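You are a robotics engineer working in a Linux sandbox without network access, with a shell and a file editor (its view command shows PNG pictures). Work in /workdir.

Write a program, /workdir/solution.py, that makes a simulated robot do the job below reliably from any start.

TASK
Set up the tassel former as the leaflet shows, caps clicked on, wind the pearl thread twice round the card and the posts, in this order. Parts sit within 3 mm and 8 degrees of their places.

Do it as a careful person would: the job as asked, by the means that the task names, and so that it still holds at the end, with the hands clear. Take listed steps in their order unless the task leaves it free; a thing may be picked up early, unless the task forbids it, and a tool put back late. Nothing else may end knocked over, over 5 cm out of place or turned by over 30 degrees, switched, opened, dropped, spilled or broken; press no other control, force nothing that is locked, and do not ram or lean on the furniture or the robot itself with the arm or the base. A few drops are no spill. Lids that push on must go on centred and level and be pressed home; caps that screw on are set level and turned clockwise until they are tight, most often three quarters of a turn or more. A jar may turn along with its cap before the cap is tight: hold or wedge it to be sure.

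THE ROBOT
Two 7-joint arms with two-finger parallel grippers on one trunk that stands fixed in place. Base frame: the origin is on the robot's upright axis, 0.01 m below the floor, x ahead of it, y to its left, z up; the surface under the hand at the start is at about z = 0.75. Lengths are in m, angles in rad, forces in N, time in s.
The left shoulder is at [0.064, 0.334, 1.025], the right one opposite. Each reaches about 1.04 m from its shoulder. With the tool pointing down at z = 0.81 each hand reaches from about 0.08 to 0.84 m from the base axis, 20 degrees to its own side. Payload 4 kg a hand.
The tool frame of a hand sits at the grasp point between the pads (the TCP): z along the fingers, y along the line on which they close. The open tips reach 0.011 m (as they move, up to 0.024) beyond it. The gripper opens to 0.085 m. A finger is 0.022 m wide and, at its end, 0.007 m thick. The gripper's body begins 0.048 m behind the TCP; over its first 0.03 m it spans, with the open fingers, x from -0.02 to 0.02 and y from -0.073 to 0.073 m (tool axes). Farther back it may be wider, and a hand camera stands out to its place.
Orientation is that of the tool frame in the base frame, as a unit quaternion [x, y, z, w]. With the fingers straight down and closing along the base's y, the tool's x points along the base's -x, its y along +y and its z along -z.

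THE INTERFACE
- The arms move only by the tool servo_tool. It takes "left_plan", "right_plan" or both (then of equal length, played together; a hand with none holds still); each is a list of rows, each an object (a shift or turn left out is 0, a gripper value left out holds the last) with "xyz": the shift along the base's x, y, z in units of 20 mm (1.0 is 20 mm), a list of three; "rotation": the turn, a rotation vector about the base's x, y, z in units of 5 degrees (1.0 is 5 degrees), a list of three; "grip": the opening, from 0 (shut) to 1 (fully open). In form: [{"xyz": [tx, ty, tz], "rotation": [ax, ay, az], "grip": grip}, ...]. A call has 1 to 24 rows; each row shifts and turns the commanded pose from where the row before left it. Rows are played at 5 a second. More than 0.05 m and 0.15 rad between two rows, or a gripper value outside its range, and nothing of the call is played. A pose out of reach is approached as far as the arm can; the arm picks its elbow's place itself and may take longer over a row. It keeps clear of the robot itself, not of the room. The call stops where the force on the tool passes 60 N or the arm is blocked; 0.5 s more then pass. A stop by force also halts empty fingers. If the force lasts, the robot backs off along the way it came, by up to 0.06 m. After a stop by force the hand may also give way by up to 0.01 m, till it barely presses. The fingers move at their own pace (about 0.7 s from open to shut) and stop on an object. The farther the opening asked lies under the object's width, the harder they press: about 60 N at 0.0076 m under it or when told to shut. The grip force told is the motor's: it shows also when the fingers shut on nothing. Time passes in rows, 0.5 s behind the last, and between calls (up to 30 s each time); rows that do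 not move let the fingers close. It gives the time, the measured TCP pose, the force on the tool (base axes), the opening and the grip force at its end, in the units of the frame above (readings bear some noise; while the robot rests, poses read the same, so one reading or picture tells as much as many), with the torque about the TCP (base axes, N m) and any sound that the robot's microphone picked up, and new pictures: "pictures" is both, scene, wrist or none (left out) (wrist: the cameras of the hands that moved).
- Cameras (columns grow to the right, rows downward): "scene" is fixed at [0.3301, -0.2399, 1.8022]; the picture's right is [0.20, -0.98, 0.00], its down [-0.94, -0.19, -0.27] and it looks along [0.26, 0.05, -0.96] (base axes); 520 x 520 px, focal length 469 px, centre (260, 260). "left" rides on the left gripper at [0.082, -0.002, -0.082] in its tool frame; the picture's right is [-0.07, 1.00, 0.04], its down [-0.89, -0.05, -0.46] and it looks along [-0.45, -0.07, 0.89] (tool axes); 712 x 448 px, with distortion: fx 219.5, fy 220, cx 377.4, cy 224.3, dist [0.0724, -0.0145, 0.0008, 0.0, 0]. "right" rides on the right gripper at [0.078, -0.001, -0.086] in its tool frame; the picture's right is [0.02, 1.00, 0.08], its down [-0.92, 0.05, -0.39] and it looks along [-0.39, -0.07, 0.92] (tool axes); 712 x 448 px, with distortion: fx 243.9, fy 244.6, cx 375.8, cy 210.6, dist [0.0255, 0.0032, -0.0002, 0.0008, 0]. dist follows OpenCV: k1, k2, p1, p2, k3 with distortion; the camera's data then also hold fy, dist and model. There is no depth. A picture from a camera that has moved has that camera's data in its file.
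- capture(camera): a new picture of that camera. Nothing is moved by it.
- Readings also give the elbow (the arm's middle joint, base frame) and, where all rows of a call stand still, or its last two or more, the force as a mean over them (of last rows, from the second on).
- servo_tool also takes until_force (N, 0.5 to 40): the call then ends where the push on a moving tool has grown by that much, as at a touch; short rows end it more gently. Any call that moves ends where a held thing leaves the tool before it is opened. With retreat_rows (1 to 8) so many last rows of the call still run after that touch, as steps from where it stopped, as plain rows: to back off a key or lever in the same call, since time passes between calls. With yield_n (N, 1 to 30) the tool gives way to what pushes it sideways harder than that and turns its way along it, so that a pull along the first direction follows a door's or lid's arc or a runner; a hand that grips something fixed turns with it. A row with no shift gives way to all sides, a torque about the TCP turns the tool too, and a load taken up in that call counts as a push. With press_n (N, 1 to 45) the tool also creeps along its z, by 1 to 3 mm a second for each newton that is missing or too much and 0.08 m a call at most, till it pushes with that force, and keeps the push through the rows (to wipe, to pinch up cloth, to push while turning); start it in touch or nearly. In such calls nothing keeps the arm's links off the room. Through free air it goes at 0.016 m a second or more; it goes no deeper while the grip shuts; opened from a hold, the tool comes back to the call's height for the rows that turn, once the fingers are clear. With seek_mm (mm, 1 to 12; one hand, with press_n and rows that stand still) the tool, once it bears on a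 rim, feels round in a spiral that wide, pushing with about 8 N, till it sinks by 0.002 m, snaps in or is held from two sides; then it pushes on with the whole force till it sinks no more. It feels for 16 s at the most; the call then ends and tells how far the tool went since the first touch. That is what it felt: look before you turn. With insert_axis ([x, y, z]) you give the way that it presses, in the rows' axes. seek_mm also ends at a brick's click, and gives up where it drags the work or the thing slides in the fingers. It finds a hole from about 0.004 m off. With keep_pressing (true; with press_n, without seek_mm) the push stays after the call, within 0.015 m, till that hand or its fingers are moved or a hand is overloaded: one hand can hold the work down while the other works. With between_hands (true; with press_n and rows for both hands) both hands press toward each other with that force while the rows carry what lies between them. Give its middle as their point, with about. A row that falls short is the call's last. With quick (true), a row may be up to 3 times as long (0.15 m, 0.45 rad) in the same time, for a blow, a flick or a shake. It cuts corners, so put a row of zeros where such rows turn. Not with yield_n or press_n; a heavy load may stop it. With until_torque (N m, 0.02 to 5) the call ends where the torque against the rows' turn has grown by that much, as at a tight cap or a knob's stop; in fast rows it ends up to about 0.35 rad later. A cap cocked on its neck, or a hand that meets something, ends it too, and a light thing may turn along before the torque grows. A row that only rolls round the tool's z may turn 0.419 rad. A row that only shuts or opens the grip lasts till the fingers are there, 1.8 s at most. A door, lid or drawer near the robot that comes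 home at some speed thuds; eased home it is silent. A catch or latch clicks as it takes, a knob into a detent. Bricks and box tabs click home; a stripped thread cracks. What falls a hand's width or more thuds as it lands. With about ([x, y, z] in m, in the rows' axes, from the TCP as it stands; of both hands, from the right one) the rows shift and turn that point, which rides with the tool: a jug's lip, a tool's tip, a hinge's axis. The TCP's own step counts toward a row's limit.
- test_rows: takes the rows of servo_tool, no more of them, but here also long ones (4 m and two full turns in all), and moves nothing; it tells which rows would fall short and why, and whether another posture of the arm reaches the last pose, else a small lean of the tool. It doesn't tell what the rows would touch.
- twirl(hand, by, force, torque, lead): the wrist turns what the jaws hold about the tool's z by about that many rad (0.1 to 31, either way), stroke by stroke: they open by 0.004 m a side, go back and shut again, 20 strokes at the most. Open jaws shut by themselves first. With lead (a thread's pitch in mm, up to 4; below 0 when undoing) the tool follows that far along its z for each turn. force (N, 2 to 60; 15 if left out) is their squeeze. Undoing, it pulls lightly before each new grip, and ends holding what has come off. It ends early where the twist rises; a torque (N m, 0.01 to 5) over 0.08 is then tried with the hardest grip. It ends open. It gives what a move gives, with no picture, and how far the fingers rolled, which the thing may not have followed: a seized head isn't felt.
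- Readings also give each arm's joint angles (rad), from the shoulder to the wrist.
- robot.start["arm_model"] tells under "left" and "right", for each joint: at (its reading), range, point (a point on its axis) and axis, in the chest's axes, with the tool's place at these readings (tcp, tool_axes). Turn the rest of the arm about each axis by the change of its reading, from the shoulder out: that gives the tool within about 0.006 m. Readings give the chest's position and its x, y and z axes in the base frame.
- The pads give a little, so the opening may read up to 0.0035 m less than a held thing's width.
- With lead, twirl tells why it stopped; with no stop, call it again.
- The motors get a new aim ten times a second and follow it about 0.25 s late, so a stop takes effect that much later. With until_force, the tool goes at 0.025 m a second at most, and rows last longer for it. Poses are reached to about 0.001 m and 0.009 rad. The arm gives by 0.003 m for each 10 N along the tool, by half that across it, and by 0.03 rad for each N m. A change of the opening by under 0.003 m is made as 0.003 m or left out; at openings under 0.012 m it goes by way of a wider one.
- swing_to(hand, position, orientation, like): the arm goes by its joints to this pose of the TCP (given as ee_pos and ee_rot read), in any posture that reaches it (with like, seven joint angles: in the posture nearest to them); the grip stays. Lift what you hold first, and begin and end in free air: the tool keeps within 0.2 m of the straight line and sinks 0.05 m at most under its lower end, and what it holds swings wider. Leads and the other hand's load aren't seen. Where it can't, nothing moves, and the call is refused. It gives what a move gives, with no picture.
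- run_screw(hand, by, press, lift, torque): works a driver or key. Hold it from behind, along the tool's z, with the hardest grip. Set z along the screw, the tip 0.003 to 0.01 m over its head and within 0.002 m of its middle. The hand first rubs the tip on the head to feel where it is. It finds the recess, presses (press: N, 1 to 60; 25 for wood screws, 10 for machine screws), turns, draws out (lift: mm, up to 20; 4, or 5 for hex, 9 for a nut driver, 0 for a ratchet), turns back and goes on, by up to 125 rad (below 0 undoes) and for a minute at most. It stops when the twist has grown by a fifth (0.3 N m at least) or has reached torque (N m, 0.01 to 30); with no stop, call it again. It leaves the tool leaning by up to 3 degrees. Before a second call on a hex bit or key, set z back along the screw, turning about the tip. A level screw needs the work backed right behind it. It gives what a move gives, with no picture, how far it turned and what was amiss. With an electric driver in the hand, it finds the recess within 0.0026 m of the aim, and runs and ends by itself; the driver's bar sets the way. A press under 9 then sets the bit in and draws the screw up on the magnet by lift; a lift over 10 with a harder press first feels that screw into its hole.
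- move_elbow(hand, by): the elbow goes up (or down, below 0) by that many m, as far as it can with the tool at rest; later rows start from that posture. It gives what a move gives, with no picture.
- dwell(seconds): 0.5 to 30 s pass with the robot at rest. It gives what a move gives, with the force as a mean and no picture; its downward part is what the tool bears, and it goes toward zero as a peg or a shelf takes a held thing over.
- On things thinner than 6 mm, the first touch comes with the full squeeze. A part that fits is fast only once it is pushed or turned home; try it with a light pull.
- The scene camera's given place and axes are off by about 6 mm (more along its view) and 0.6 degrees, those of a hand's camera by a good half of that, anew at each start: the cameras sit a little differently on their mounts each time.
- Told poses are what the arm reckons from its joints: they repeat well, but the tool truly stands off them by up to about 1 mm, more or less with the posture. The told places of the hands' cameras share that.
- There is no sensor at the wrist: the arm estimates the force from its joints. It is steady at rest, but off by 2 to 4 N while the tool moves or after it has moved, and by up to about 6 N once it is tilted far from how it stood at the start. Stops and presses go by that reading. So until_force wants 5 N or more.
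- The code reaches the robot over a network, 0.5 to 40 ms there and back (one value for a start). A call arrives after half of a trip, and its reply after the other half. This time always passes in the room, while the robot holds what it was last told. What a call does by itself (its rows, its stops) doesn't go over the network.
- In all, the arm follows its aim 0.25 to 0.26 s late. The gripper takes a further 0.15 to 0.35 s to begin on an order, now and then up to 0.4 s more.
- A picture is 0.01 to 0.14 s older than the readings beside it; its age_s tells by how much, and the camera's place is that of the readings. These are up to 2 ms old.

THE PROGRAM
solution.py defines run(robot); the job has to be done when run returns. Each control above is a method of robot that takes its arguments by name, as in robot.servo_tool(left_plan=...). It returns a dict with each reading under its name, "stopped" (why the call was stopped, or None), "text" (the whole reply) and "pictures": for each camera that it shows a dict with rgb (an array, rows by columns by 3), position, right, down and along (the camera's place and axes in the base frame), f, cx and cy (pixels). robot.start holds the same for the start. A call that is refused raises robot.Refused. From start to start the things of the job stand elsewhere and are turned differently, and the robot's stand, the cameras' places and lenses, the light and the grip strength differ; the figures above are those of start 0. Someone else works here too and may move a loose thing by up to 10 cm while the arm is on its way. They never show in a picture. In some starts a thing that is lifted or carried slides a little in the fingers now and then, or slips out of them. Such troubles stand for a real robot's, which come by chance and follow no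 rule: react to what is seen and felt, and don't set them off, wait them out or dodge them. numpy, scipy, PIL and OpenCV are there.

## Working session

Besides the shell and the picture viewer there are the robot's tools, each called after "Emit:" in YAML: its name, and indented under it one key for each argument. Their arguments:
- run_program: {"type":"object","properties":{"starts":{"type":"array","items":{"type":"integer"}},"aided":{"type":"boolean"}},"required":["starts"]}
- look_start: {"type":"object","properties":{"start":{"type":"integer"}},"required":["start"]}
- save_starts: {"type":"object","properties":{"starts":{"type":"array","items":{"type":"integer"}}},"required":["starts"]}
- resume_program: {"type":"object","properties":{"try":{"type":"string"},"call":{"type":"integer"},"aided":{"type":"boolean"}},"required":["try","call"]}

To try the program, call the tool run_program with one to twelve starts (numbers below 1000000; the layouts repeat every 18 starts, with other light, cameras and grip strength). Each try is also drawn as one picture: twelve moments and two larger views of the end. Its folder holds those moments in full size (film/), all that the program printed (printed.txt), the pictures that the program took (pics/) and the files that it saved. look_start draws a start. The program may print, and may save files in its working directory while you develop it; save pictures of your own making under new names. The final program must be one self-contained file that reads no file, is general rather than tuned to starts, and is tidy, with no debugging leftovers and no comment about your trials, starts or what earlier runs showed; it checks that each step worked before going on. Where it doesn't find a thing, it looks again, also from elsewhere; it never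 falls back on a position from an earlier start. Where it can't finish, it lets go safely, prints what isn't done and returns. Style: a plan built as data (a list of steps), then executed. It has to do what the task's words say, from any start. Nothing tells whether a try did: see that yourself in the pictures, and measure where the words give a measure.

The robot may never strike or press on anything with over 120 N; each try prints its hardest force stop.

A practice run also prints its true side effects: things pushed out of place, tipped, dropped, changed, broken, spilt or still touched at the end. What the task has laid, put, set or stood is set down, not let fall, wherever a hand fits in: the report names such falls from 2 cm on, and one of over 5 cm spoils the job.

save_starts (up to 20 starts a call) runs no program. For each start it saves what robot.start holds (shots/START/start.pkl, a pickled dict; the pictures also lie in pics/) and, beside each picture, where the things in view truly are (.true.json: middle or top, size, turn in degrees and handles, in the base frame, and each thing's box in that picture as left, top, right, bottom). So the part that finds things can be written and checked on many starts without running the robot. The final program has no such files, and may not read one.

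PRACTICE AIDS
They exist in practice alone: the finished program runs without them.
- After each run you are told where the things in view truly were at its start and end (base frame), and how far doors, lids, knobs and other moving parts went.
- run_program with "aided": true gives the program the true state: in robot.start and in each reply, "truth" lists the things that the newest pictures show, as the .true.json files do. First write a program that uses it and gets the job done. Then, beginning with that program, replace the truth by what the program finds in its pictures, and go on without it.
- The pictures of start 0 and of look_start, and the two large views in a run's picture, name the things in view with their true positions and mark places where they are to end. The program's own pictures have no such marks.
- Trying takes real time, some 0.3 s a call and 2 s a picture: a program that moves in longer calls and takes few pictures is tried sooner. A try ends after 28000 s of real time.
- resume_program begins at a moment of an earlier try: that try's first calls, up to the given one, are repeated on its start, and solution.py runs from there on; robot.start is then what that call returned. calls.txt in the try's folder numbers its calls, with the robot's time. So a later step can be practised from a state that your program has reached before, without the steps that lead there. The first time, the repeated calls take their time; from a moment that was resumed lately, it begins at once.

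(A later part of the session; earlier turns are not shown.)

View /workdir/v/a.png

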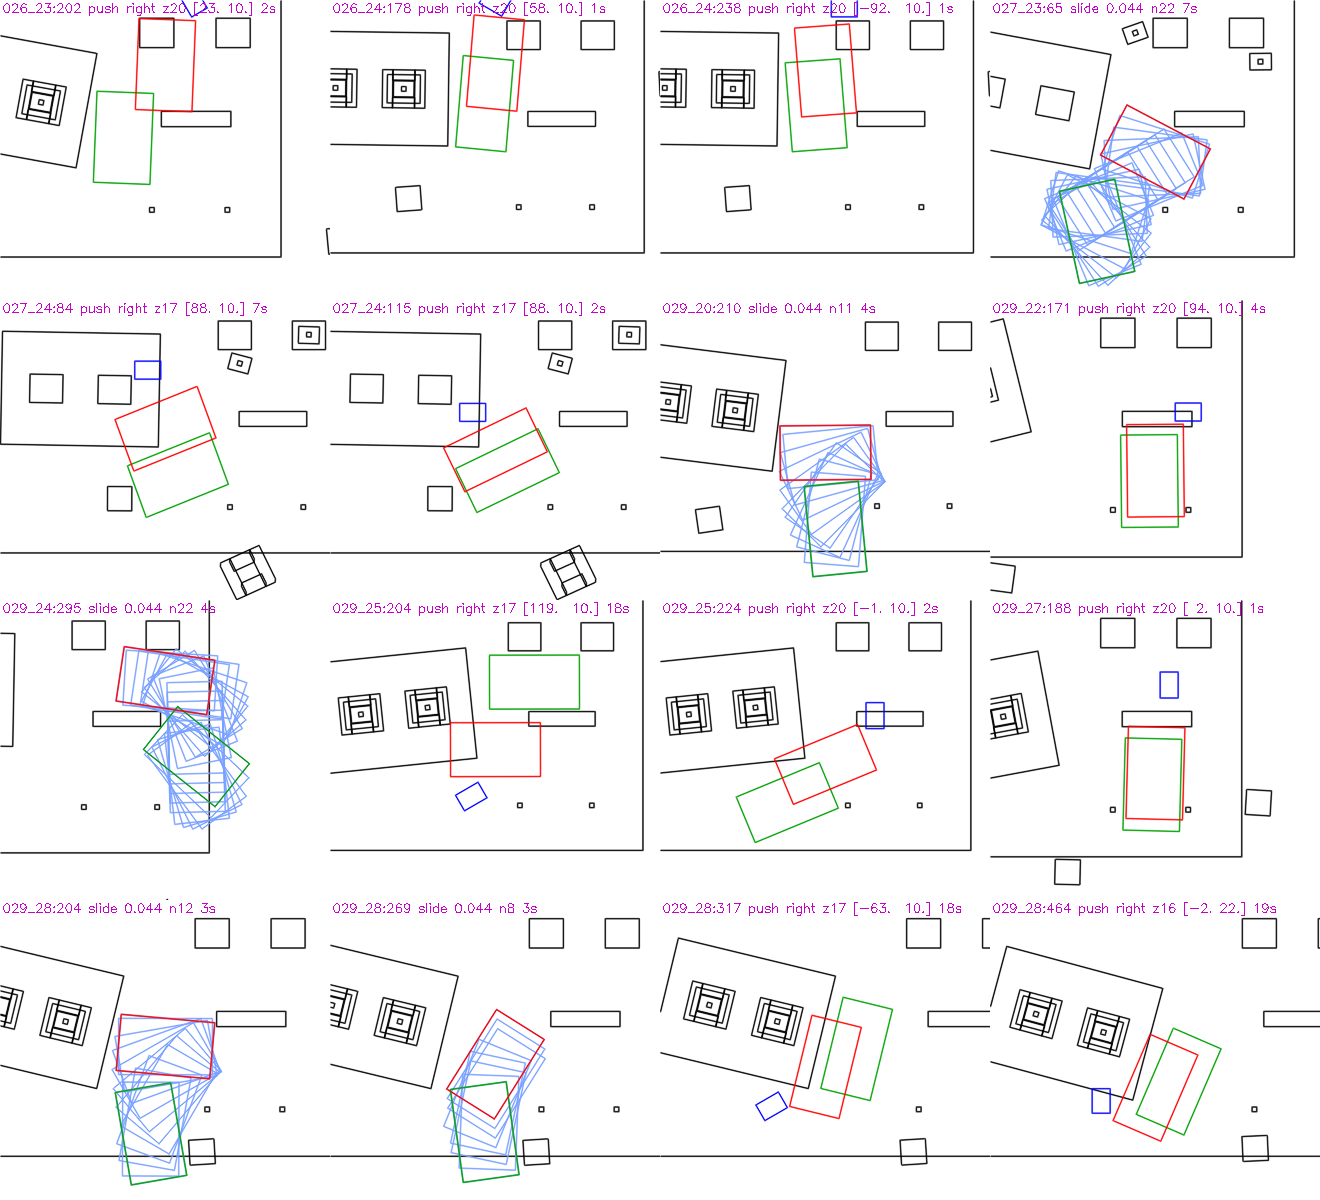

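```bash
cd /workdir/dev; wc -l ../src/*.py; cat ../src/e_plan.py
```

```text
   274 ../src/a_geo.py
   297 ../src/b_view.py
   294 ../src/c_bench.py
   214 ../src/d_arm.py
   314 ../src/e_plan.py
   683 ../src/f_job.py
  2076 total


# ---------------------------------------------------------------- choosing a grasp

class Handling(NamedTuple):
    """How a kind of part is held and put in its place; lengths in mm."""
    widths: dict        # turn of the closing line from the part's y: (width, cost)
    grip_height: float  # of the gripped point, along the part's z
    offset: float       # how far that point may lie off the pads' middle line
    bite: tuple         # how far it lies inside the pads: at least, and at best
    lean: float         # of the fingers, at best
    seat: float = 0     # height of the part's middle over the stand's foot
    entry: float = 0    # height over the seat at which it meets what guides it
    hover: float = 0    # height over the seat at which it is lined up


def all_round(width):
    return {spin: (width, 0) for spin in range(0, 360, 15)}


HANDLING = {
    "post": Handling({0: (18, 0), 180: (18, 0), 90: (14, 0.8), 270: (14, 0.8)}, 39, 8, (2, 12), 30, 72, 20, 40),
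    "collar": Handling({0: (37.2, 0), 180: (37.2, 0), 90: (33.2, 1), 270: (33.2, 1)}, 0, 4, (-2, 3), 33, 42, 92, 106),
    "card": Handling({90: (2, 0), 270: (2, 0)}, 36, 0, (11, 11), 22, 88, 80, 92),
    "cap": Handling(all_round(24), -2.5, 8, (2.4, 6), 18, 137, 9, 16),
    "bead": Handling(all_round(18), 0, 7, (2.5, 5), 20),
}
ROUND = ("cap", "bead")
TWO_SIDED = ("collar", "card")
# A fallen card is lifted by one end to this slope, with the fingers this far open, and then taken by its faces.
SCOOP_SLOPE, SCOOP_GAP = 40, 0.016


class Grasp(NamedTuple):
    cost: float
    arm: Arm
    pick: np.ndarray        # the tool pose that takes the part
    width: float
    opening: float
    spin: float             # turn of the closing line from the part's y
    end_lean: float         # the lean at which the part lies as wanted
    put: np.ndarray = None  # the tool pose that sets it down
    short: float = 0        # the last bit of the way, which it slides by itself where the fingers do not fit


def seat_pose(bench, kind, side):
    return bench.stand @ frame(np.array([0, side * SOCKET_Y, HANDLING[kind].seat]) * bench.k)


def take_pose(bench, part, point, axes, width, end_lean, drop):
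    """The tool pose with these axes that holds the point deepest while the fingertips clear the
    surface, here and (but for the drop allowed) where it is set down; and that depth in mm."""
    handling = HANDLING[part.kind]
    bites = lattice(span(handling.offset, 1), [0], np.arange(handling.bite[0], handling.bite[1] + 0.1, 0.4))
    tips = (bites * [-1, 0, 1] * MM)[:, None] + CORNERS[::2] * [0.0105, width / 2 + 0.008, 0]
    here = point + tips @ axes.T
    spare = (4 if part.kind == "bead" else 1.2 + 2.5 * (part.misses % 2) * (part.kind == "collar")) * MM
    end_axes = attitude(0, end_lean)
    underside = ((carry(part.pose, part.shape.skin) - point) @ axes @ end_axes[2]).min()
    fine = ((here[..., 2] > bench.floor(here, 2.5) + spare) & (tips @ end_axes[2] > underside - drop)).all(1)
    depth = np.minimum(bites[:, 2], 12 - np.abs(bites[:, 0]) * 1.15)
    best = np.where(fine, depth - 0.1 * np.abs(bites[:, 0]), -np.inf).argmax()
    if not fine[best] or depth[best] < handling.bite[0]:
        return None, 0
    return frame(point - axes @ (bites[best] * [1, 0, -1] * MM + tip_reach(width) * Z), axes), depth[best]


def crowding(bench, arm, poses, gap, but):
    """A cost for how near the gripper comes to other things (inf where it would touch them)."""
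    room = clearance(poses, arm.boxes(gap), bench.obstacles(but))
    above = clearance(poses, arm.boxes(gap), bench.ground(2.5))
    return np.where((room > 0.0015) & (above > -0.0005), (0.003 / np.maximum(room, 0.001)) ** 1.5, np.inf)


def tip_at(place, axes, gap, side=0):
    """The tool pose with the leading corner of a leaning fingertip at the place (side 0: midway between both)."""
    return frame(place - axes @ [-0.008, side * gap / 2, tip_reach(gap)], axes)


def lying(place, direction):
    return frame(place) @ turn(Z, direction) @ turn(Y, 90)


def scoop_way(bench, card, pinch):
    """Tool poses that lead the lower finger under the end of a lying card and lift it on an arc."""
    out, length = -unit(card[:3, 2] * [1, 1, 0] * (pinch[:3, 2] @ card[:3, 2])), 80 * bench.k
    axes = turn(np.cross(out, Z), SCOOP_SLOPE)[:3, :3] @ pinch[:3, :3]
    hinge = np.r_[card[:2, 3], bench.table + 0.0065] - (length / 2 + 0.008) * out
    places = [hinge + length * (np.cos(slope) * out + np.sin(slope) * Z) - 0.005 * slope * out
              for slope in np.linspace(0, SCOOP_SLOPE * DEG, 5)]
    return np.array([tip_at(place, axes, SCOOP_GAP, -np.sign(axes[2, 1]))
                     for place in [places[0] + 0.02 * out] + places])


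def overhangs(bench, cards, by):
    """Whether the top end of each lying card stands out over the board's edge by so many mm."""
    return bench.floor(carry(cards, lattice([0], [-12, 12], [40 - by]) * bench.k)).max(-1) == bench.table


def scoops(bench, arm, part, card):
    """The right hand's ways to take the card, lying on the board at this pose, by its overhanging end."""
    if arm.name == "left" or not overhangs(bench, card, 10) or overhangs(bench, card, 32):
        return []
    found = []
    for heading, lean in itertools.product((90, -90), range(15, 51, 7)):
        pinch = card @ tip_at(34 * bench.k * Z, attitude(heading, lean), 0)
        way = scoop_way(bench, card, pinch)
        cost = lean / 15 + (arm.strain(way) + crowding(bench, arm, raised(way, 0.003), SCOOP_GAP, part)).max()
        found += [Grasp(cost, arm, pinch, 2 * bench.k, SCOOP_GAP, 90, lean)] * bool(np.isfinite(cost))
    return found


def grasps(bench, arm, part, tilt, drop):
    """The best ways to take the part such that it can be set down with its axis at this tilt."""
    handling, axes, found = HANDLING[part.kind], part.pose[:3, :3], []
    if part.flat:
        return [grasp for end in (0, 180)
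                for grasp in scoops(bench, arm, part, lying(part.place, bearing(axes[:, 2]) + end))]
    if part.kind == "bead":
        axes = turn(Z, bearing(axes[:, 2]))[:3, :3]
    elif part.kind == "cap":
        level = unit(np.cross(Z + 1e-4 * X, axes[:, 2]))
        axes = np.c_[np.cross(level, axes[:, 2]), level, axes[:, 2]]
    chance = np.random.default_rng(part.misses)
    lowered = range(0, 90, 20) if part.kind == "post" and not part.upright else [0]
    for (spin, (width, cost)), lower in itertools.product(handling.widths.items(), lowered):
        line, width = axes @ turn(Z, spin)[:3, 1], width * bench.k
        point = carry(part.pose, (handling.grip_height - lower) * bench.k * Z)
        if abs(line[2]) > 0.55:
            continue
        cost += lower / 60 + 2 * line[2] ** 2 + 2 * np.sin(spin * DEG) ** 2 * (part.kind == "bead")
        for lean in range(-25, 76, 5):
            tool = attitude(bearing(line) - 90, lean, np.arcsin(line[2]) / DEG)
            axis = axes[:, 2] @ tool
            upright = np.arctan2(axis[0], -axis[2]) / DEG
            end_lean = wrap(upright + tilt - 20, 180 if part.kind in TWO_SIDED else 360) + 20
            if not -50 < end_lean < 80:
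                continue
            pick, depth = take_pose(bench, part, point, tool, width, end_lean, drop)
            if pick is not None:
                total = (cost + abs(end_lean - handling.lean) / 35 + ((lean - 25) / 60) ** 2
                         + (handling.bite[1] - depth) / (1 + np.ptp(handling.bite))
                         + 0.3 * min(part.misses, 3) * chance.random())
                found += [Grasp(total + dearer, arm, pick, width, width + more, spin, end_lean)
                          for more, dearer in ((0.014, 0), (0.007, 0.5))]
    if not found:
        return []
    picks, openings = np.array([grasp.pick for grasp in found]), np.array([grasp.opening for grasp in found])
    costs = np.array([grasp.cost for grasp in found]) + arm.strain(picks) / 2 + arm.strain(raised(picks, 0.05)) / 2
    for opening in np.unique(openings[np.isfinite(costs)]):
        chosen = (openings == opening) & np.isfinite(costs)
        costs[chosen] += crowding(bench, arm, picks[chosen], opening, part)
    return [found[i]._replace(cost=costs[i]) for i in np.argsort(costs)[:24] if np.isfinite(costs[i])]


def with_put(bench, part, grasp, places, headings, hover):
    """The grasp with the best of the tool poses that bring the part's middle to one of the places."""
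    arm, hold = grasp.arm, inv(grasp.pick) @ part.pose
    puts = np.array([frame(place - axes @ hold[:3, 3], axes) for place in places
                     for axes in attitude(np.asarray(headings), grasp.end_lean)])
    over = arm.eased(raised(puts, hover), hold, part)
    costs = (arm.strain(puts) + arm.strain(over)) / 2 + 30 * norm((over - puts)[:, :3, 2], axis=1)
    costs += norm(puts[:, :3, 3] - part.place, axis=1)
    chosen = np.argsort(costs)[:30]
    costs = costs[chosen] + crowding(bench, arm, raised(puts[chosen], 0.002), grasp.width + 0.006, part)
    return grasp._replace(cost=grasp.cost + costs.min(), put=puts[chosen[costs.argmin()]])


def cheapest(options):
    best = min(options, key=first, default=None)
    return best if best is not None and np.isfinite(best.cost) else None


def plan_to_seat(bench, arms, part, side):
    """A grasp with which the part can go straight to its seat, or None."""
    seat, hover = seat_pose(bench, part.kind, side), HANDLING[part.kind].hover * bench.k
    choices = [grasp._replace(cost=grasp.cost + 0.25 * arm.side) for arm in arms
               for grasp in grasps(bench, arm, part, 0, -0.0005) if part.kind == "post" or 0 <= grasp.end_lean < 61]
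    for short in (0, 0.005, 0.01, 0.015) if part.kind == "card" else (0,):
        options = []
        for grasp in choices:
            turns = np.arange(0, 360, 15) if part.kind in ROUND else np.array([0, 180]) + grasp.spin
            options.append(with_put(bench, part, grasp._replace(short=short), [seat[:3, 3] + short * Z],
                                    bearing(seat[:3, 0]) + turns, hover + 0.003 - short))
        if cheapest(options):
            return cheapest(options)
    return None


def plan_to_spot(bench, arms, part):
    """A grasp with which the part can be set down at a free spot: upright, or else on its side,
    near the robot and with its top to the left, from where it is easy to take again."""
    if part.kind == "card":
        return None
    spots, options = bench.free_spots(part), []
    for arm, tilt in itertools.product(arms, (0,) if part.upright else (0, 90, -90)):
        for grasp in grasps(bench, arm, part, tilt, 0.002)[:12]:
            turned = attitude(0, grasp.end_lean) @ grasp.pick[:3, :3].T @ part.pose[:3, :3]
            places, headings, detour = spots - (part.shape.skin @ turned[2]).min() * Z, np.arange(0, 360, 20), 1.2
            if tilt:
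                places = places[places[:, 0] < places[:, 0].min() + 0.12]
                headings = 80 - bearing(turned[:, 2]) + span(40, 20)
                detour = 20 if part.laid else 3.2 if part.kind == "post" else 6
            options.append(with_put(bench, part, grasp._replace(cost=grasp.cost + detour), places, headings, 0.05))
    return cheapest(options)


def footing(bench, card):
    """A fallen card's pose when laid level, its outline as a column, and the things that it does not lie on."""
    flat = lying(np.r_[card.place[:2], bench.board[2, 3] + bench.k], bearing(card.pose[:3, 2]))
    column = [(np.eye(4), np.array([30, 24, 40]) * bench.k)]
    return flat, column, [(pose, half) for pose, half in bench.obstacles(card)
                          if pose[2, 3] + half[2] > carry(card.pose, card.shape.skin)[:, 2].max() + 0.003
                          or clearance(flat[None], column, [(pose, half)])[0] > 0.003]


def ways_out(bench, part):
    """The straight, free slides that bring the part into the open or nearer, the best first."""
    things = bench.obstacles(part) + bench.ground()[1:] * bool(bench.floor(part.place[None])[0] == bench.table)
    start, body, blocks = footing(bench, part) if part.flat else (part.pose, part.shape.boxes, things)
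    found, lengths = [], np.arange(0, 0.4, 0.005)
    least, enough = (0.005, 0.005) if part.flat else (0.025, 0.035)
    for direction in bearing(bench.board[:3, 0]) + np.arange(0, 360, 15):
        shifts = lengths[:, None] * turn(Z, direction)[:3, 0]
        poses = nudged(start, np.c_[shifts, 0 * shifts])
        room, open_room = clearance(poses, body, blocks), clearance(poses, body, things)
        free = (room > min(room[0], 0.004) - 0.004).cumprod() * (lengths > least)
        aslant = np.sin(2 * (direction - bearing(part.pose[:3, 2])) * DEG) ** 2
        costs = lengths + 4 * np.maximum(poses[:, 0, 3], 0.8 if part.flat else 0.65)
        costs += aslant * {"post": 0.5, "card": 0.03}.get(part.kind, 0) - 20 * np.minimum(open_room, enough)
        costs += (part.kind == "card") * (bench.floor(poses[:, :3, 3], -15) == bench.table)
        if free.any():
            best = np.where(free, costs, np.inf).argmin()
            found.append((costs[best], shifts[best]))
    return [shift for _, shift in sorted(found, key=first)]


def plan_push(bench, arms, part):
    """An arm, a tool pose and a shift by which the shut fingertips push the part to a better place, and
    how far they go before they meet it; or None. For a fallen card they skim what it lies on."""
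    for shift, arm in itertools.product(ways_out(bench, part), arms):
        along, skin = unit(shift), carry(part.pose, part.shape.skin) - part.place
        rear = min(skin[np.abs(skin @ np.cross(Z, along)) < (0.012 if part.flat else 0.025)], key=along.dot)
        heights, backs = span(0.003, 0.003), [0.025]
        if part.flat:
            heights = np.unique(bench.floor(part.place + 1.15 * skin)) + 0.002 - part.place[2]
            heights, backs = heights[heights < max(rear[2] + 0.004, heights[0] + MM)], (0.007, 0.012, 0.018, 0.025)
        turns, leans, asides, heights, backs = lattice(span(120, 30), (10, 22, 35), span(0.006, 0.006), heights, backs).T
        places = part.place + np.c_[rear @ along - backs, asides, heights] @ [along, np.cross(Z, along), Z]
        poses = np.array([tip_at(place, axes, 0) for place, axes in
                          zip(places, attitude(bearing(bench.board[:3, 0]) + turns, leans))])
        leads = np.min([clearance(raised(poses, rise), arm.boxes(0), part.boxes) for rise in (0, 0.01)], 0)
        costs = 100 * np.abs(asides) + (leans / 10 + 100 * backs if part.flat else 100 * np.abs(heights))
        for distance in np.linspace(0, norm(shift) + 0.02 * (not part.flat), 12):
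            pushing = frame(distance * along) @ poses
            costs += (arm.strain(pushing) + crowding(bench, arm, pushing, 0, part)) / 12
        costs[leads < 0.002] = np.inf
        if np.isfinite(costs.min()):
            return arm, poses[costs.argmin()], shift + leads[costs.argmin()] * along, leads[costs.argmin()]
    return None


def ways_to_edge(bench, arm, card):
    """Free ways, as poses, on which a card that lies on the board slides to where the arm can scoop it up."""
    (flat, column, _), things = footing(bench, card), bench.obstacles(card)
    shifts = lattice(span(0.2, 0.004), span(0.1, 0.004), [0], [0], [0], span(120, 5) * DEG)
    shifts = shifts[np.argsort(norm(shifts, axis=1))]
    inside = bench.floor(card.place + shifts[:, :3], -10) > bench.table
    shifts = shifts[inside | ~inside[0] & (norm(shifts, axis=1) < 0.05)]
    room = clearance(nudged(flat, shifts), column, things)
    shifts, room = (values[room > min(room[0], 0) - 0.001] for values in (shifts, room))
    poses, tree = nudged(flat, shifts), KDTree(shifts * [1, 1, 0, 0, 0, 0.045])
    steps = tree.sparse_distance_matrix(tree, 0.007, output_type="coo_matrix")
    steps.data *= 1 + 10 * np.maximum(1 - room[steps.col] / 0.005, 0) ** 2
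    costs, before = dijkstra(steps, indices=0, return_predecessors=True)
    ends = np.where(overhangs(bench, poses, 15)[:, None, None], poses, poses @ turn(X, 180))
    costs += 0.1 * np.sin(2 * (bearing(ends[:, :3, 2]) - bearing(bench.board[:3, 0])) * DEG) ** 2
    costs[~overhangs(bench, ends, 15) | overhangs(bench, ends, 19)] = np.inf
    while np.isfinite(costs.min()):
        way = [costs.argmin()]
        costs[tree.query_ball_point(tree.data[way[0]], 0.009)] = np.inf
        if all(scoops(bench, arm, card, ends[way[0]] @ turn(X, error)) for error in (-6, 6)):
            while way[-1]:
                way.append(before[way[-1]])
            yield poses[[0] + way[:-1:2][::-1]]


def plan_slide(bench, arm, card):
    """An opening and the tool poses with which the fingertips slide a card to the board's edge, or None.

    The card turns with the hand only if the fingers stand far apart on it.
    """
    for way in itertools.islice(ways_to_edge(bench, arm, card), 8):
        options = []
        for spin, lean in itertools.product(range(0, 360, 18), (8, 20, 32)):
            axes, aslant = attitude(bearing(way[0, :3, 2]) + spin, lean), abs(np.cos(spin * DEG))
            gap = 0.044 if aslant < 0.5 else 0.024
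            poses = way @ inv(way[0]) @ tip_at(way[0, :3, 3] + bench.k * Z, axes, gap)
            bother = arm.strain(poses) / 2 + crowding(bench, arm, raised(poses, 0.002), gap, card)
            options.append((bother.max() + lean / 30 + 4 * aslant, gap, poses))
        if np.isfinite(min(options, key=first)[0]):
            return min(options, key=first)[1:]
    return None


def winding_way(start, end):
    """Evenly spaced bearings and places, in the stand's frame, on a rounded loop about the former."""
    bearings = np.linspace(start, end, 1000)
    ahead, left = np.cos(bearings * DEG), np.sin(bearings * DEG)
    radius = ((ahead / np.where(ahead > 0, 0.078, 0.04)) ** 4 + (left / 0.105) ** 4) ** -0.25
    places = np.c_[radius * ahead, radius * left, np.full(len(radius), 0.108)]
    walked = np.r_[0, np.cumsum(norm(np.diff(places, axis=0), axis=1))]
    chosen = np.r_[np.searchsorted(walked, np.arange(0, walked[-1], 0.012)), -1]
    return bearings[chosen], places[chosen]
```

```bash
cd /workdir/dev; sed -n 1,350p ../src/f_job.py
```

```text
# ---------------------------------------------------------------- the job

# Where the board may be looked for from: the camera's place, heading and lean.
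OUTLOOKS = [((0.55, -0.17, 1.15), 0, 26), ((0.5, -0.42, 1.15), 0, 30), ((0.55, 0.08, 1.13), 25, 32)]
# Views of the board, with the camera's place in the board's frame. The first has bare table behind the fingers.
TOUR = {
    "right": [((-0.15, -0.1, 0.29), 0, 38), ((-0.08, 0.14, 0.29), -15, 30), ((-0.03, 0.02, 0.29), 80, 25),
              ((-0.03, -0.28, 0.3), 65, 32), ((-0.06, -0.17, 0.3), 0, 34), ((0, -0.04, 0.28), 0, 28)],
    "left": [((-0.15, 0.17, 0.29), 0, 38), ((-0.03, 0.17, 0.29), -75, 42), ((-0.02, 0.3, 0.3), -10, 36),
             ((-0.02, 0.48, 0.33), 0, 36)],
}
FRONT_VIEWS = [(-0.9, 0.45), (-0.9, -0.45)]
# Sideways tries, in mm, when a part meets the rim of its guide.
FEELERS = [(0, 0), (0, 1.1), (0, -1.1), (1.3, 0), (-1.3, 0), (1.1, 1.3), (-1.1, -1.3), (1.1, -1.3), (-1.1, 1.3),
           (0, 2.3), (0, -2.3), (0, 3.5), (0, -3.5), (2.5, 0), (-2.5, 0)]
# Bearings of the bead from the stand, counted on through the turns. The thread comes from the left and
# behind; it has made two full turns when it runs on in that direction, to the right and a little forward.
WINDING_START, WINDING_END = 90, -90 - 2 * 360


class Job:
    def __init__(self, robot):
        reading = dict(robot.start)
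        self.arms = self.right, self.left = Arm(robot, reading, "right"), Arm(robot, reading, "left")
        self.right.other, self.left.other = self.left, self.right
        self.bench = self.lost_at = self.stuck = None
        self.clicked, self.wound = set(), WINDING_START

    # ------------------------------------------------------------ moving

    @staticmethod
    def rest_pose(arm):
        return frame([0.47, arm.side * 0.44 - 0.02, 0.99], attitude(0, 22))

    def is_parked(self, *arms):
        return all(norm(arm.pose - self.rest_pose(arm)) < 0.05 for arm in arms or self.arms)

    def park(self, *arms):
        for arm in arms or self.arms:
            if not self.is_parked(arm):
                self.travel(arm, self.rest_pose(arm), FULLY_OPEN)

    def travel(self, arm, goal, gap=None, step=0.035):
        """Go up, across and down to the goal, as low and as straight as the things in the way allow."""
        if not arm.part and (arm.twisted or np.isinf(arm.strain(arm.pose[None], 0.06)[0])):
            arm.go(raised(arm.pose, WORK_HEIGHT + 0.25 - arm.pose[2, 3]), 0.02, until_force=20)
            arm.swing(self.rest_pose(arm))
        start, carried = arm.pose, arm.boxes() + arm.boxes(gap)
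        if arm.part:
            carried = arm.boxes() + arm.part.shape.placed(arm.hold)
        obstacles = self.bench.obstacles(arm.part) + arm.other.placed()
        aside = np.cross(Z, (goal - start)[:3, 3])
        levels = self.bench.table + np.arange(0.05, 0.33, 0.015)
        drawbacks = levels + (norm(aside) > 0.15 and not arm.part) * (levels < self.bench.table + 0.15)
        ends = []
        for pose in (start, goal):
            above = np.array([pose] + [raised(pose, max(level - pose[2, 3], 0)) for level in levels])
            ends.append(above[np.isfinite(arm.strain(arm.eased(above[1:]), 0.04)).cumprod().cumsum()])
        routes = []
        for i, detour in sorted(itertools.product(range(len(levels)), span(0.12, 0.04)),
                                key=lambda choice: drawbacks[choice[0]] + 0.8 * abs(choice[1])):
            up, over = ends[0][i], ends[1][i]
            middle = (up + over)[:3, 3] / 2 + detour * unit(aside)
            middle[2] = max(middle[2], levels[i])
            via = frame(middle, attitude(*(arm.angles(up) + arm.angles(over)) / 2))
            way = arm.eased(np.array([up] + arm.between(up, via, 0.012) + arm.between(via, over, 0.012)))
            if np.isfinite(arm.strain(way, 0.06)).all():
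                routes.append((min(clearance(way, carried, obstacles).min(),
                                   clearance(way, carried, self.bench.ground()).min() - 0.012), up, via, over))
                if routes[-1][0] > 0.013:
                    break
        room, up, via, over = max(routes, key=lambda route: round(route[0], 3), default=(0, None, None, None))
        if room < 0.002:
            stash("noway", arm=arm.name, goal=goal, gap=gap)  #DEV
            raise Trouble(f"there is no free way for the {arm.name} hand")
        slow = min(step, 0.02)
        legs = [(up, slow), (up, 1), (via, step), (over, step), (over, 1), (goal, slow)]
        if gap and gap > arm.gap + 0.004 and norm(up - start) > 0.004:
            arm.move([legs.pop(0)])
        arm.move(legs, gap)

    def look_from(self, arm, choices, keep_free=()):
        """A picture from the best of the choices (drawback, camera's place, heading, lean), or None."""
        poses = np.array([arm.aimed(*choice[1:]) for choice in choices])
        room = clearance(poses, arm.boxes(FULLY_OPEN),
                         [*self.bench.obstacles(), *self.bench.ground(), *arm.other.placed(), *keep_free])
        costs = np.where(room > 0.025, [choice[0] for choice in choices] + arm.strain(poses, -0.05), np.inf)
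        if not np.isfinite(costs.min()):
            return None
        self.travel(arm, poses[costs.argmin()], FULLY_OPEN)
        return arm.look()

    def look_round(self, place, height, directions):
        """Pictures of a place from above it, each from a slope (ahead, left) as the nearer arm sees it."""
        arm = self.left if place[1] > 0.1 else self.right
        self.park(arm.other)
        straight, views = bearing(place - arm.shoulder), []
        for ahead, left in directions:
            choices = [(3 * abs(back) + 10 * more + abs(swerve) / 60,
                        place + (height + more) * carry(turn(Z, straight + swerve), [ahead - back, left, 1]),
                        straight + swerve, 15 - 0.7 * np.arctan(ahead - back) / DEG)
                       for back in (-0.4, -0.2, 0, 0.2, 0.4, 0.7) for more in (0, 0.03, 0.06, 0.1, 0.14)
                       for swerve in span(45, 15)]
            views.append(self.look_from(arm, choices))
        if not any(views):
            raise Trouble("the hand cannot get its camera there")
        return [view for view in views if view]

    def watch(self, arm, descent):
        """Bring the hand's camera to where it sees the stand and the other hand's part from the side."""
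        stand, holder, choices = self.bench.stand, arm.other, []
        skin, gripper = carry(holder.pose @ holder.hold, holder.part.shape.skin), holder.placed()
        top = max(skin[:, 2].mean() - stand[2, 3] + 0.025, 0.165)
        for distance, height, lean, turned in lattice(np.arange(0.18, 0.4, 0.03), np.arange(0.17, 0.35, 0.02),
                                                      (50, 56, 62, 68, 74), range(10, 101, 10)):
            direction = bearing(stand[:3, 0]) - arm.side * turned
            heading, eye = np.clip(direction, -50, 50), stand[:3, 3] + carry(turn(Z, direction), [-distance, 0, height])
            top_in_sight = height - distance * np.cos((direction - heading) * DEG) * np.tan((76 - lean) * DEG)
            if top < top_in_sight < top + 0.045 and abs(direction - heading) < 36:
                aslant = abs(wrap(direction - bearing(holder.pose[:3, 1]), 180))
                drawback = aslant / 15 if holder.part.kind == "card" else abs(aslant - 28) / 35
                drawback += 8 * (distance + height) + (lean - 50) / 60 + 0.3 / (0.05 + in_sight(eye, skin, gripper))
                choices.append((drawback, eye, heading, lean))
        view = self.look_from(arm, choices, holder.placed(raised(holder.pose, -descent - 0.01)))
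        if view is None:
            raise Trouble("there is no place to watch the stand from")
        note("watch", carry(inv(stand) @ arm.pose, arm.eye), arm.angles(arm.pose), in_sight(carry(arm.pose, arm.eye), skin, gripper))  #DEV
        return view

    # ------------------------------------------------------------ looking

    def tour(self, arm, finger_views=None):
        """Pictures of this arm's half of the work; a list given is filled with pictures of the fingers."""
        views = []
        for eye, heading, lean in TOUR[arm.name]:
            view = self.look_from(arm, [(30 * abs(back), carry(self.bench.board, eye) - back * X, heading,
                                         lean + 150 * back) for back in span(0.12, 0.03)])
            if view and finger_views == []:
                arm.grip(0.02)
                finger_views += [copy.copy(view), arm.look()]
            views += [view] if view else []
        return views

    def survey(self):
        """Find the board, the stand, the leaflet and the parts, and learn the cameras' errors."""
        for arm in (self.left, self.right):
            arm.swing(self.rest_pose(arm))
        for eye, heading, lean in OUTLOOKS:
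            self.right.go(self.right.aimed(eye, heading, lean), 0.04)
            outlook = self.right.look()
            bench = self.bench = Bench.discover(outlook)
            if bench:
                break
        else:
            raise Trouble("the board with the stand is not to be seen")
        fingers = []
        views = [outlook] + self.tour(self.right, fingers)
        bench.calibrate(views, fingers, known=False)
        if not bench.find_leaflet(views):
            raise Trouble("the leaflet is not to be seen")
        stash("survey", views)  #DEV
        note("stand", versus("stand", bench.stand), "scale", bench.scale, self.right.camera.mount[:3, 3] / MM)  #DEV
        # The card shows only its edge from up here: its holder counts as filled until it is looked at closely.
        bench.parts.append(Part("card", bench.shapes["card"], raised(bench.holders()[2][0], 32 * bench.k)))
        for kind in ("post", "post", "cap", "cap", "collar", "collar"):
            part = bench.search(views, kind, bench.board[:3, 3], 0.42, POSTURES[kind][:1])
            note("survey", kind, bench.last[:5], part and versus(kind, part.pose))  #DEV
            bench.parts += [part] if part else []
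        self.park(self.right)
        fingers = []
        views = self.tour(self.left, fingers)
        seen_by_left = copy.copy(bench)
        seen_by_left.calibrate(views, fingers, known=True)
        self.left.correct((bench.board - seen_by_left.board)[:3, 3])
        note("offset", self.left.offset / MM)  #DEV
        bead = bench.search(views, "bead", carry(bench.board, [0.1, 0.42, 0]), 0.4, POSTURES["bead"])
        note("survey bead", bench.last[:5], bead and versus("bead", bead.pose))  #DEV
        bench.parts += [bead] if bead else []
        self.park(self.left)

    def hunt(self, kind):
        """Look for a part that is not where it was: near where it went missing, then everywhere."""
        bench, overhead = self.bench, [(-0.35, 0.35), (-0.35, -0.35), (0.05, 0)]

        def looks():
            if self.lost_at is not None:
                place, self.lost_at = np.r_[self.lost_at[:2], bench.table], None
                yield self.look_round(place, 0.31, overhead), place, 0.25
            for arm in self.arms:
                self.park(arm.other)
                yield self.tour(arm), carry(bench.board, [0, 0.2 * arm.side + 0.1, 0]), 0.5
            place = carry(bench.board, np.array([-40, -OTHER_THINGS - 50, -10]) * bench.k)
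            yield self.look_round(place, 0.31, overhead), place, 0.3

        for views, middle, reach in looks():
            stash("hunt " + kind, views, middle=middle, reach=reach)  #DEV
            part = bench.search(views, kind, middle, reach, POSTURES[kind])
            note("hunt", kind, bench.last[:6], part and versus(kind, part.pose))  #DEV
            if part:
                bench.parts.append(part)
                return

    def inspect(self, part):
        """Look closely at how a part lies now."""
        bench = self.bench
        directions = [(-0.4, 0.55), (-0.4, -0.55)] + [(0.5, 0)] * (part.kind in ("cap", "card"))
        for _ in range(3):
            views = self.look_round(part.place, 0.17, directions)
            stash("inspect " + part.kind, views, part)  #DEV
            bench.parts.remove(part)
            bench.prepare(views, part.kind)
            postures = [posture for posture in POSTURES[part.kind]
                        if part.kind == "cap" or abs(abs(posture[0][2, 2]) - abs(part.pose[2, 2])) < 0.75]
            merit, pose = bench.fit(views, part.shape, part.place, postures or POSTURES[part.kind])
            note("inspect", part.kind, bench.last, versus(part.kind, pose))  #DEV
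            if merit < SURE:
                other = bench.search(views, part.kind, part.place, 0.14, POSTURES[part.kind])
                note(" search", bench.last[:5], other and versus(part.kind, other.pose))  #DEV
                if other and (other.merit > merit + 0.1 or merit < FOUND):
                    merit, pose = other.merit, other.pose
            show("inspect", views[:2], part.shape, pose)  #DEV
            if not bench.is_found(merit, pose):
                self.lost_at = part.place
                raise Trouble(f"the {part.kind} is not where it was")
            skin, moved = carry(pose, part.shape.skin), norm(pose[:3, 3] - part.place)
            sunk = min(bench.floor(skin).min(), bench.board[2, 3]) - skin[:, 2].min()
            part.merit, part.pose = merit, raised(pose, max(sunk, 0))
            bench.parts.append(part)
            if moved < 0.025:
                break
        if part.kind == "bead":
            self.wound = self.bead_bearing(part)
        return views

    def register(self, views):
        """Find the stand anew in the first picture, and bring the other pictures in line with it."""
        bench, main = self.bench, views[0]
        mounted = [(part.shape, inv(bench.stand) @ part.pose) for part in bench.parts
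                   if part.seat is not None and part.kind == "post"]
        others = [box for part in bench.parts if part.seat is None or part.kind != "post" for box in part.boxes]
        for view in views:
            view.expect("green", others + bench.leaflet)

        def state(x):
            return nudged(bench.stand, [*x[:3], 0, 0, x[3]]), nudged(bench.board, [*x[4:6], x[2], 0, 0, x[6]])

        def sightings(view, pose, stand, board):
            things = [(bench.shapes["stand"], stand), (bench.shapes["board"], board)]
            things += [(shape, stand @ local) for shape, local in mounted]
            return [(view, shape, inv(pose) @ where) for shape, where in things]

        stand, board = state(settle(lambda x: sightings(main, main.pose, *state(x)),
                                    [0.003, 0.003, 0.0001, 0.02, 0.003, 0.003, 0.01], (6, 4, 2.5, 1.5)))
        note(" register", versus("stand", stand), [support([v], bench.shapes["stand"], stand[None])[0] for v in views])  #DEV
        if support(views, bench.shapes["stand"], stand[None])[0] < FOUND:
            merit, top, _ = max((find_rectangle(view, stand[:3, 3] + 0.012 * Z, 0.12, (0.05, 0.07), span(60, 2),
                                                [bench.scale], 0.002) for view in views), key=first)
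            if merit > FOUND:
                bench.board = raised(top, -0.012) @ inv(bench.stand) @ bench.board
                bench.put_stand(raised(top, -0.012))
            raise Trouble("the stand is not where it was")
        bench.board = board
        bench.put_stand(stand)
        for view in views[1:]:
            shift = settle(lambda x: sightings(view, nudged(view.pose, x), stand, board),
                           spread(1, 1, 1, 0.15, 0.15, 0.15))
            view.told = nudged(view.pose, shift) @ inv(view.camera.mount)

    def measure_hold(self, arm, views):
        """See how the held part sits in the fingers."""
        part = arm.part
        part.pose = arm.pose @ arm.hold
        stash("held " + part.kind, views, part)  #DEV
        self.register(views)
        self.bench.prepare(views, part.kind, part)
        axes = arm.pose[:3, :3]
        grip = arm.pose @ frame((tip_reach(arm.gap) - 0.008) * Z)
        slides = lattice(span(6, 2), [0], span(6, 3), [0], span(12, 2 if part.kind in ("post", "card") else 6), [0])
        if part.kind == "cap":
            slides = slides[slides[:, 4] == 0]
        poses = nudged(grip, slides * spread(1, 1, 1, 1, 1, 1), axes) @ inv(grip) @ part.pose
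        doubt = spread(1.2, 0.3, 1.2, 0.3, 1.5, 0.3)
        unlikely = 0.09 * np.tanh(norm(slides * [1, 1, 1, 0, 0.5, 0], axis=1) / 6)
        part.pose = refine(views, part.shape, climb(views, part.shape, poses, doubt, axes, unlikely), doubt, axes)
        note(" held", (inv(arm.pose) @ part.pose - arm.hold)[:3, 3] / MM, Rotation.from_matrix((inv(arm.pose) @ part.pose @ inv(arm.hold))[:3, :3]).as_rotvec() / DEG, versus(part.kind, part.pose), [support([view], part.shape, part.pose[None])[0] for view in views])  #DEV
        show("held", views, part.shape, part.pose)  #DEV
        arm.hold = inv(arm.pose) @ part.pose

    # ------------------------------------------------------------ taking and setting down

    def reach(self, part, grasp, views):
        """Bring the open fingers round the part, after a last look at it from just above."""
        arm = grasp.arm
        self.travel(arm, raised(grasp.pick, 0.04), grasp.opening)
        close = arm.look()
        self.bench.prepare([close], part.kind, part)
        hold = inv(grasp.pick) @ part.pose
        level = spread(0.7, 0.7, 0.01, 0.01, 0.01, 0.01 if part.kind in ROUND else 1)
        part.pose = refine([close] + views[-1:], part.shape, part.pose, level)
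        note(" over", versus(part.kind, part.pose), support([close], part.shape, part.pose[None]))  #DEV
        show("over", [close], part.shape, part.pose)  #DEV
        if support([close], part.shape, part.pose[None])[0] < -0.15:
            raise Trouble(f"the {part.kind} is no longer under the hand")
        goal = part.pose @ inv(hold)
        if arm.go(goal, 0.005, until_force=7):
            if arm.pose[2, 3] - goal[2, 3] > 0.002:
                raise Trouble(f"the fingers met something on their way to the {part.kind}")
            arm.go(raised(arm.pose, 0.0007))

    def touch(self, arm, pose, beyond, gap=None):
        """Lower the fingertips gently to the pose and a little beyond; gives how far over it they came to rest."""
        self.travel(arm, raised(pose, 0.035), gap)
        arm.move([(raised(pose, 0.005), 0.005), (raised(pose, -beyond), 0.001)], until_force=5 if beyond else 7)
        note(" touch", (arm.pose - pose)[:3, 3] / MM, arm.read("ft_force"))  #DEV
        if arm.pose[2, 3] > pose[2, 3] + 0.006:
            raise Trouble("the fingers met something on their way down")
        return arm.pose[2, 3] - pose[2, 3]

    def scoop(self, card, grasp):
        """Lift the overhanging end of a lying card on one finger, till the card is in line with the pads."""
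        arm, way = grasp.arm, scoop_way(self.bench, card.pose, grasp.pick)
        higher = self.touch(arm, way[0], 0.008, grasp.opening) + 0.0007
        arm.move([(raised(pose, higher), 0.004) for pose in way])
        card.pose = arm.pose @ inv(grasp.pick) @ card.pose

    def pick(self, part, grasp, views):
        """Take the part and lift it a little."""
        arm = grasp.arm
        part.misses += 1
        self.park(arm.other)
        if part.flat:
            self.scoop(part, grasp)
        else:
            self.reach(part, grasp, views)
        arm.grip(grasp.width - 0.004)
        note(" gap", arm.gap / MM, grasp.width / MM)  #DEV
        if not max(0.4 * grasp.width, grasp.width - 0.003) < arm.gap < grasp.width + 0.0022:
            arm.grip(grasp.opening)
            raise Trouble(f"the fingers did not get the {part.kind} properly")
        arm.part, arm.width, arm.origin, arm.hold = part, grasp.width, part.pose, inv(arm.pose) @ part.pose
        arm.hold[1, 3] = 0
        arm.go(raised(arm.pose, 0.03), 0.01)

    @staticmethod
    def release(arm, rise):
        part, arm.part = arm.part, None
        part.pose = arm.pose @ arm.hold
        arm.grip(max(arm.gap + 0.007, 0.012))
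```

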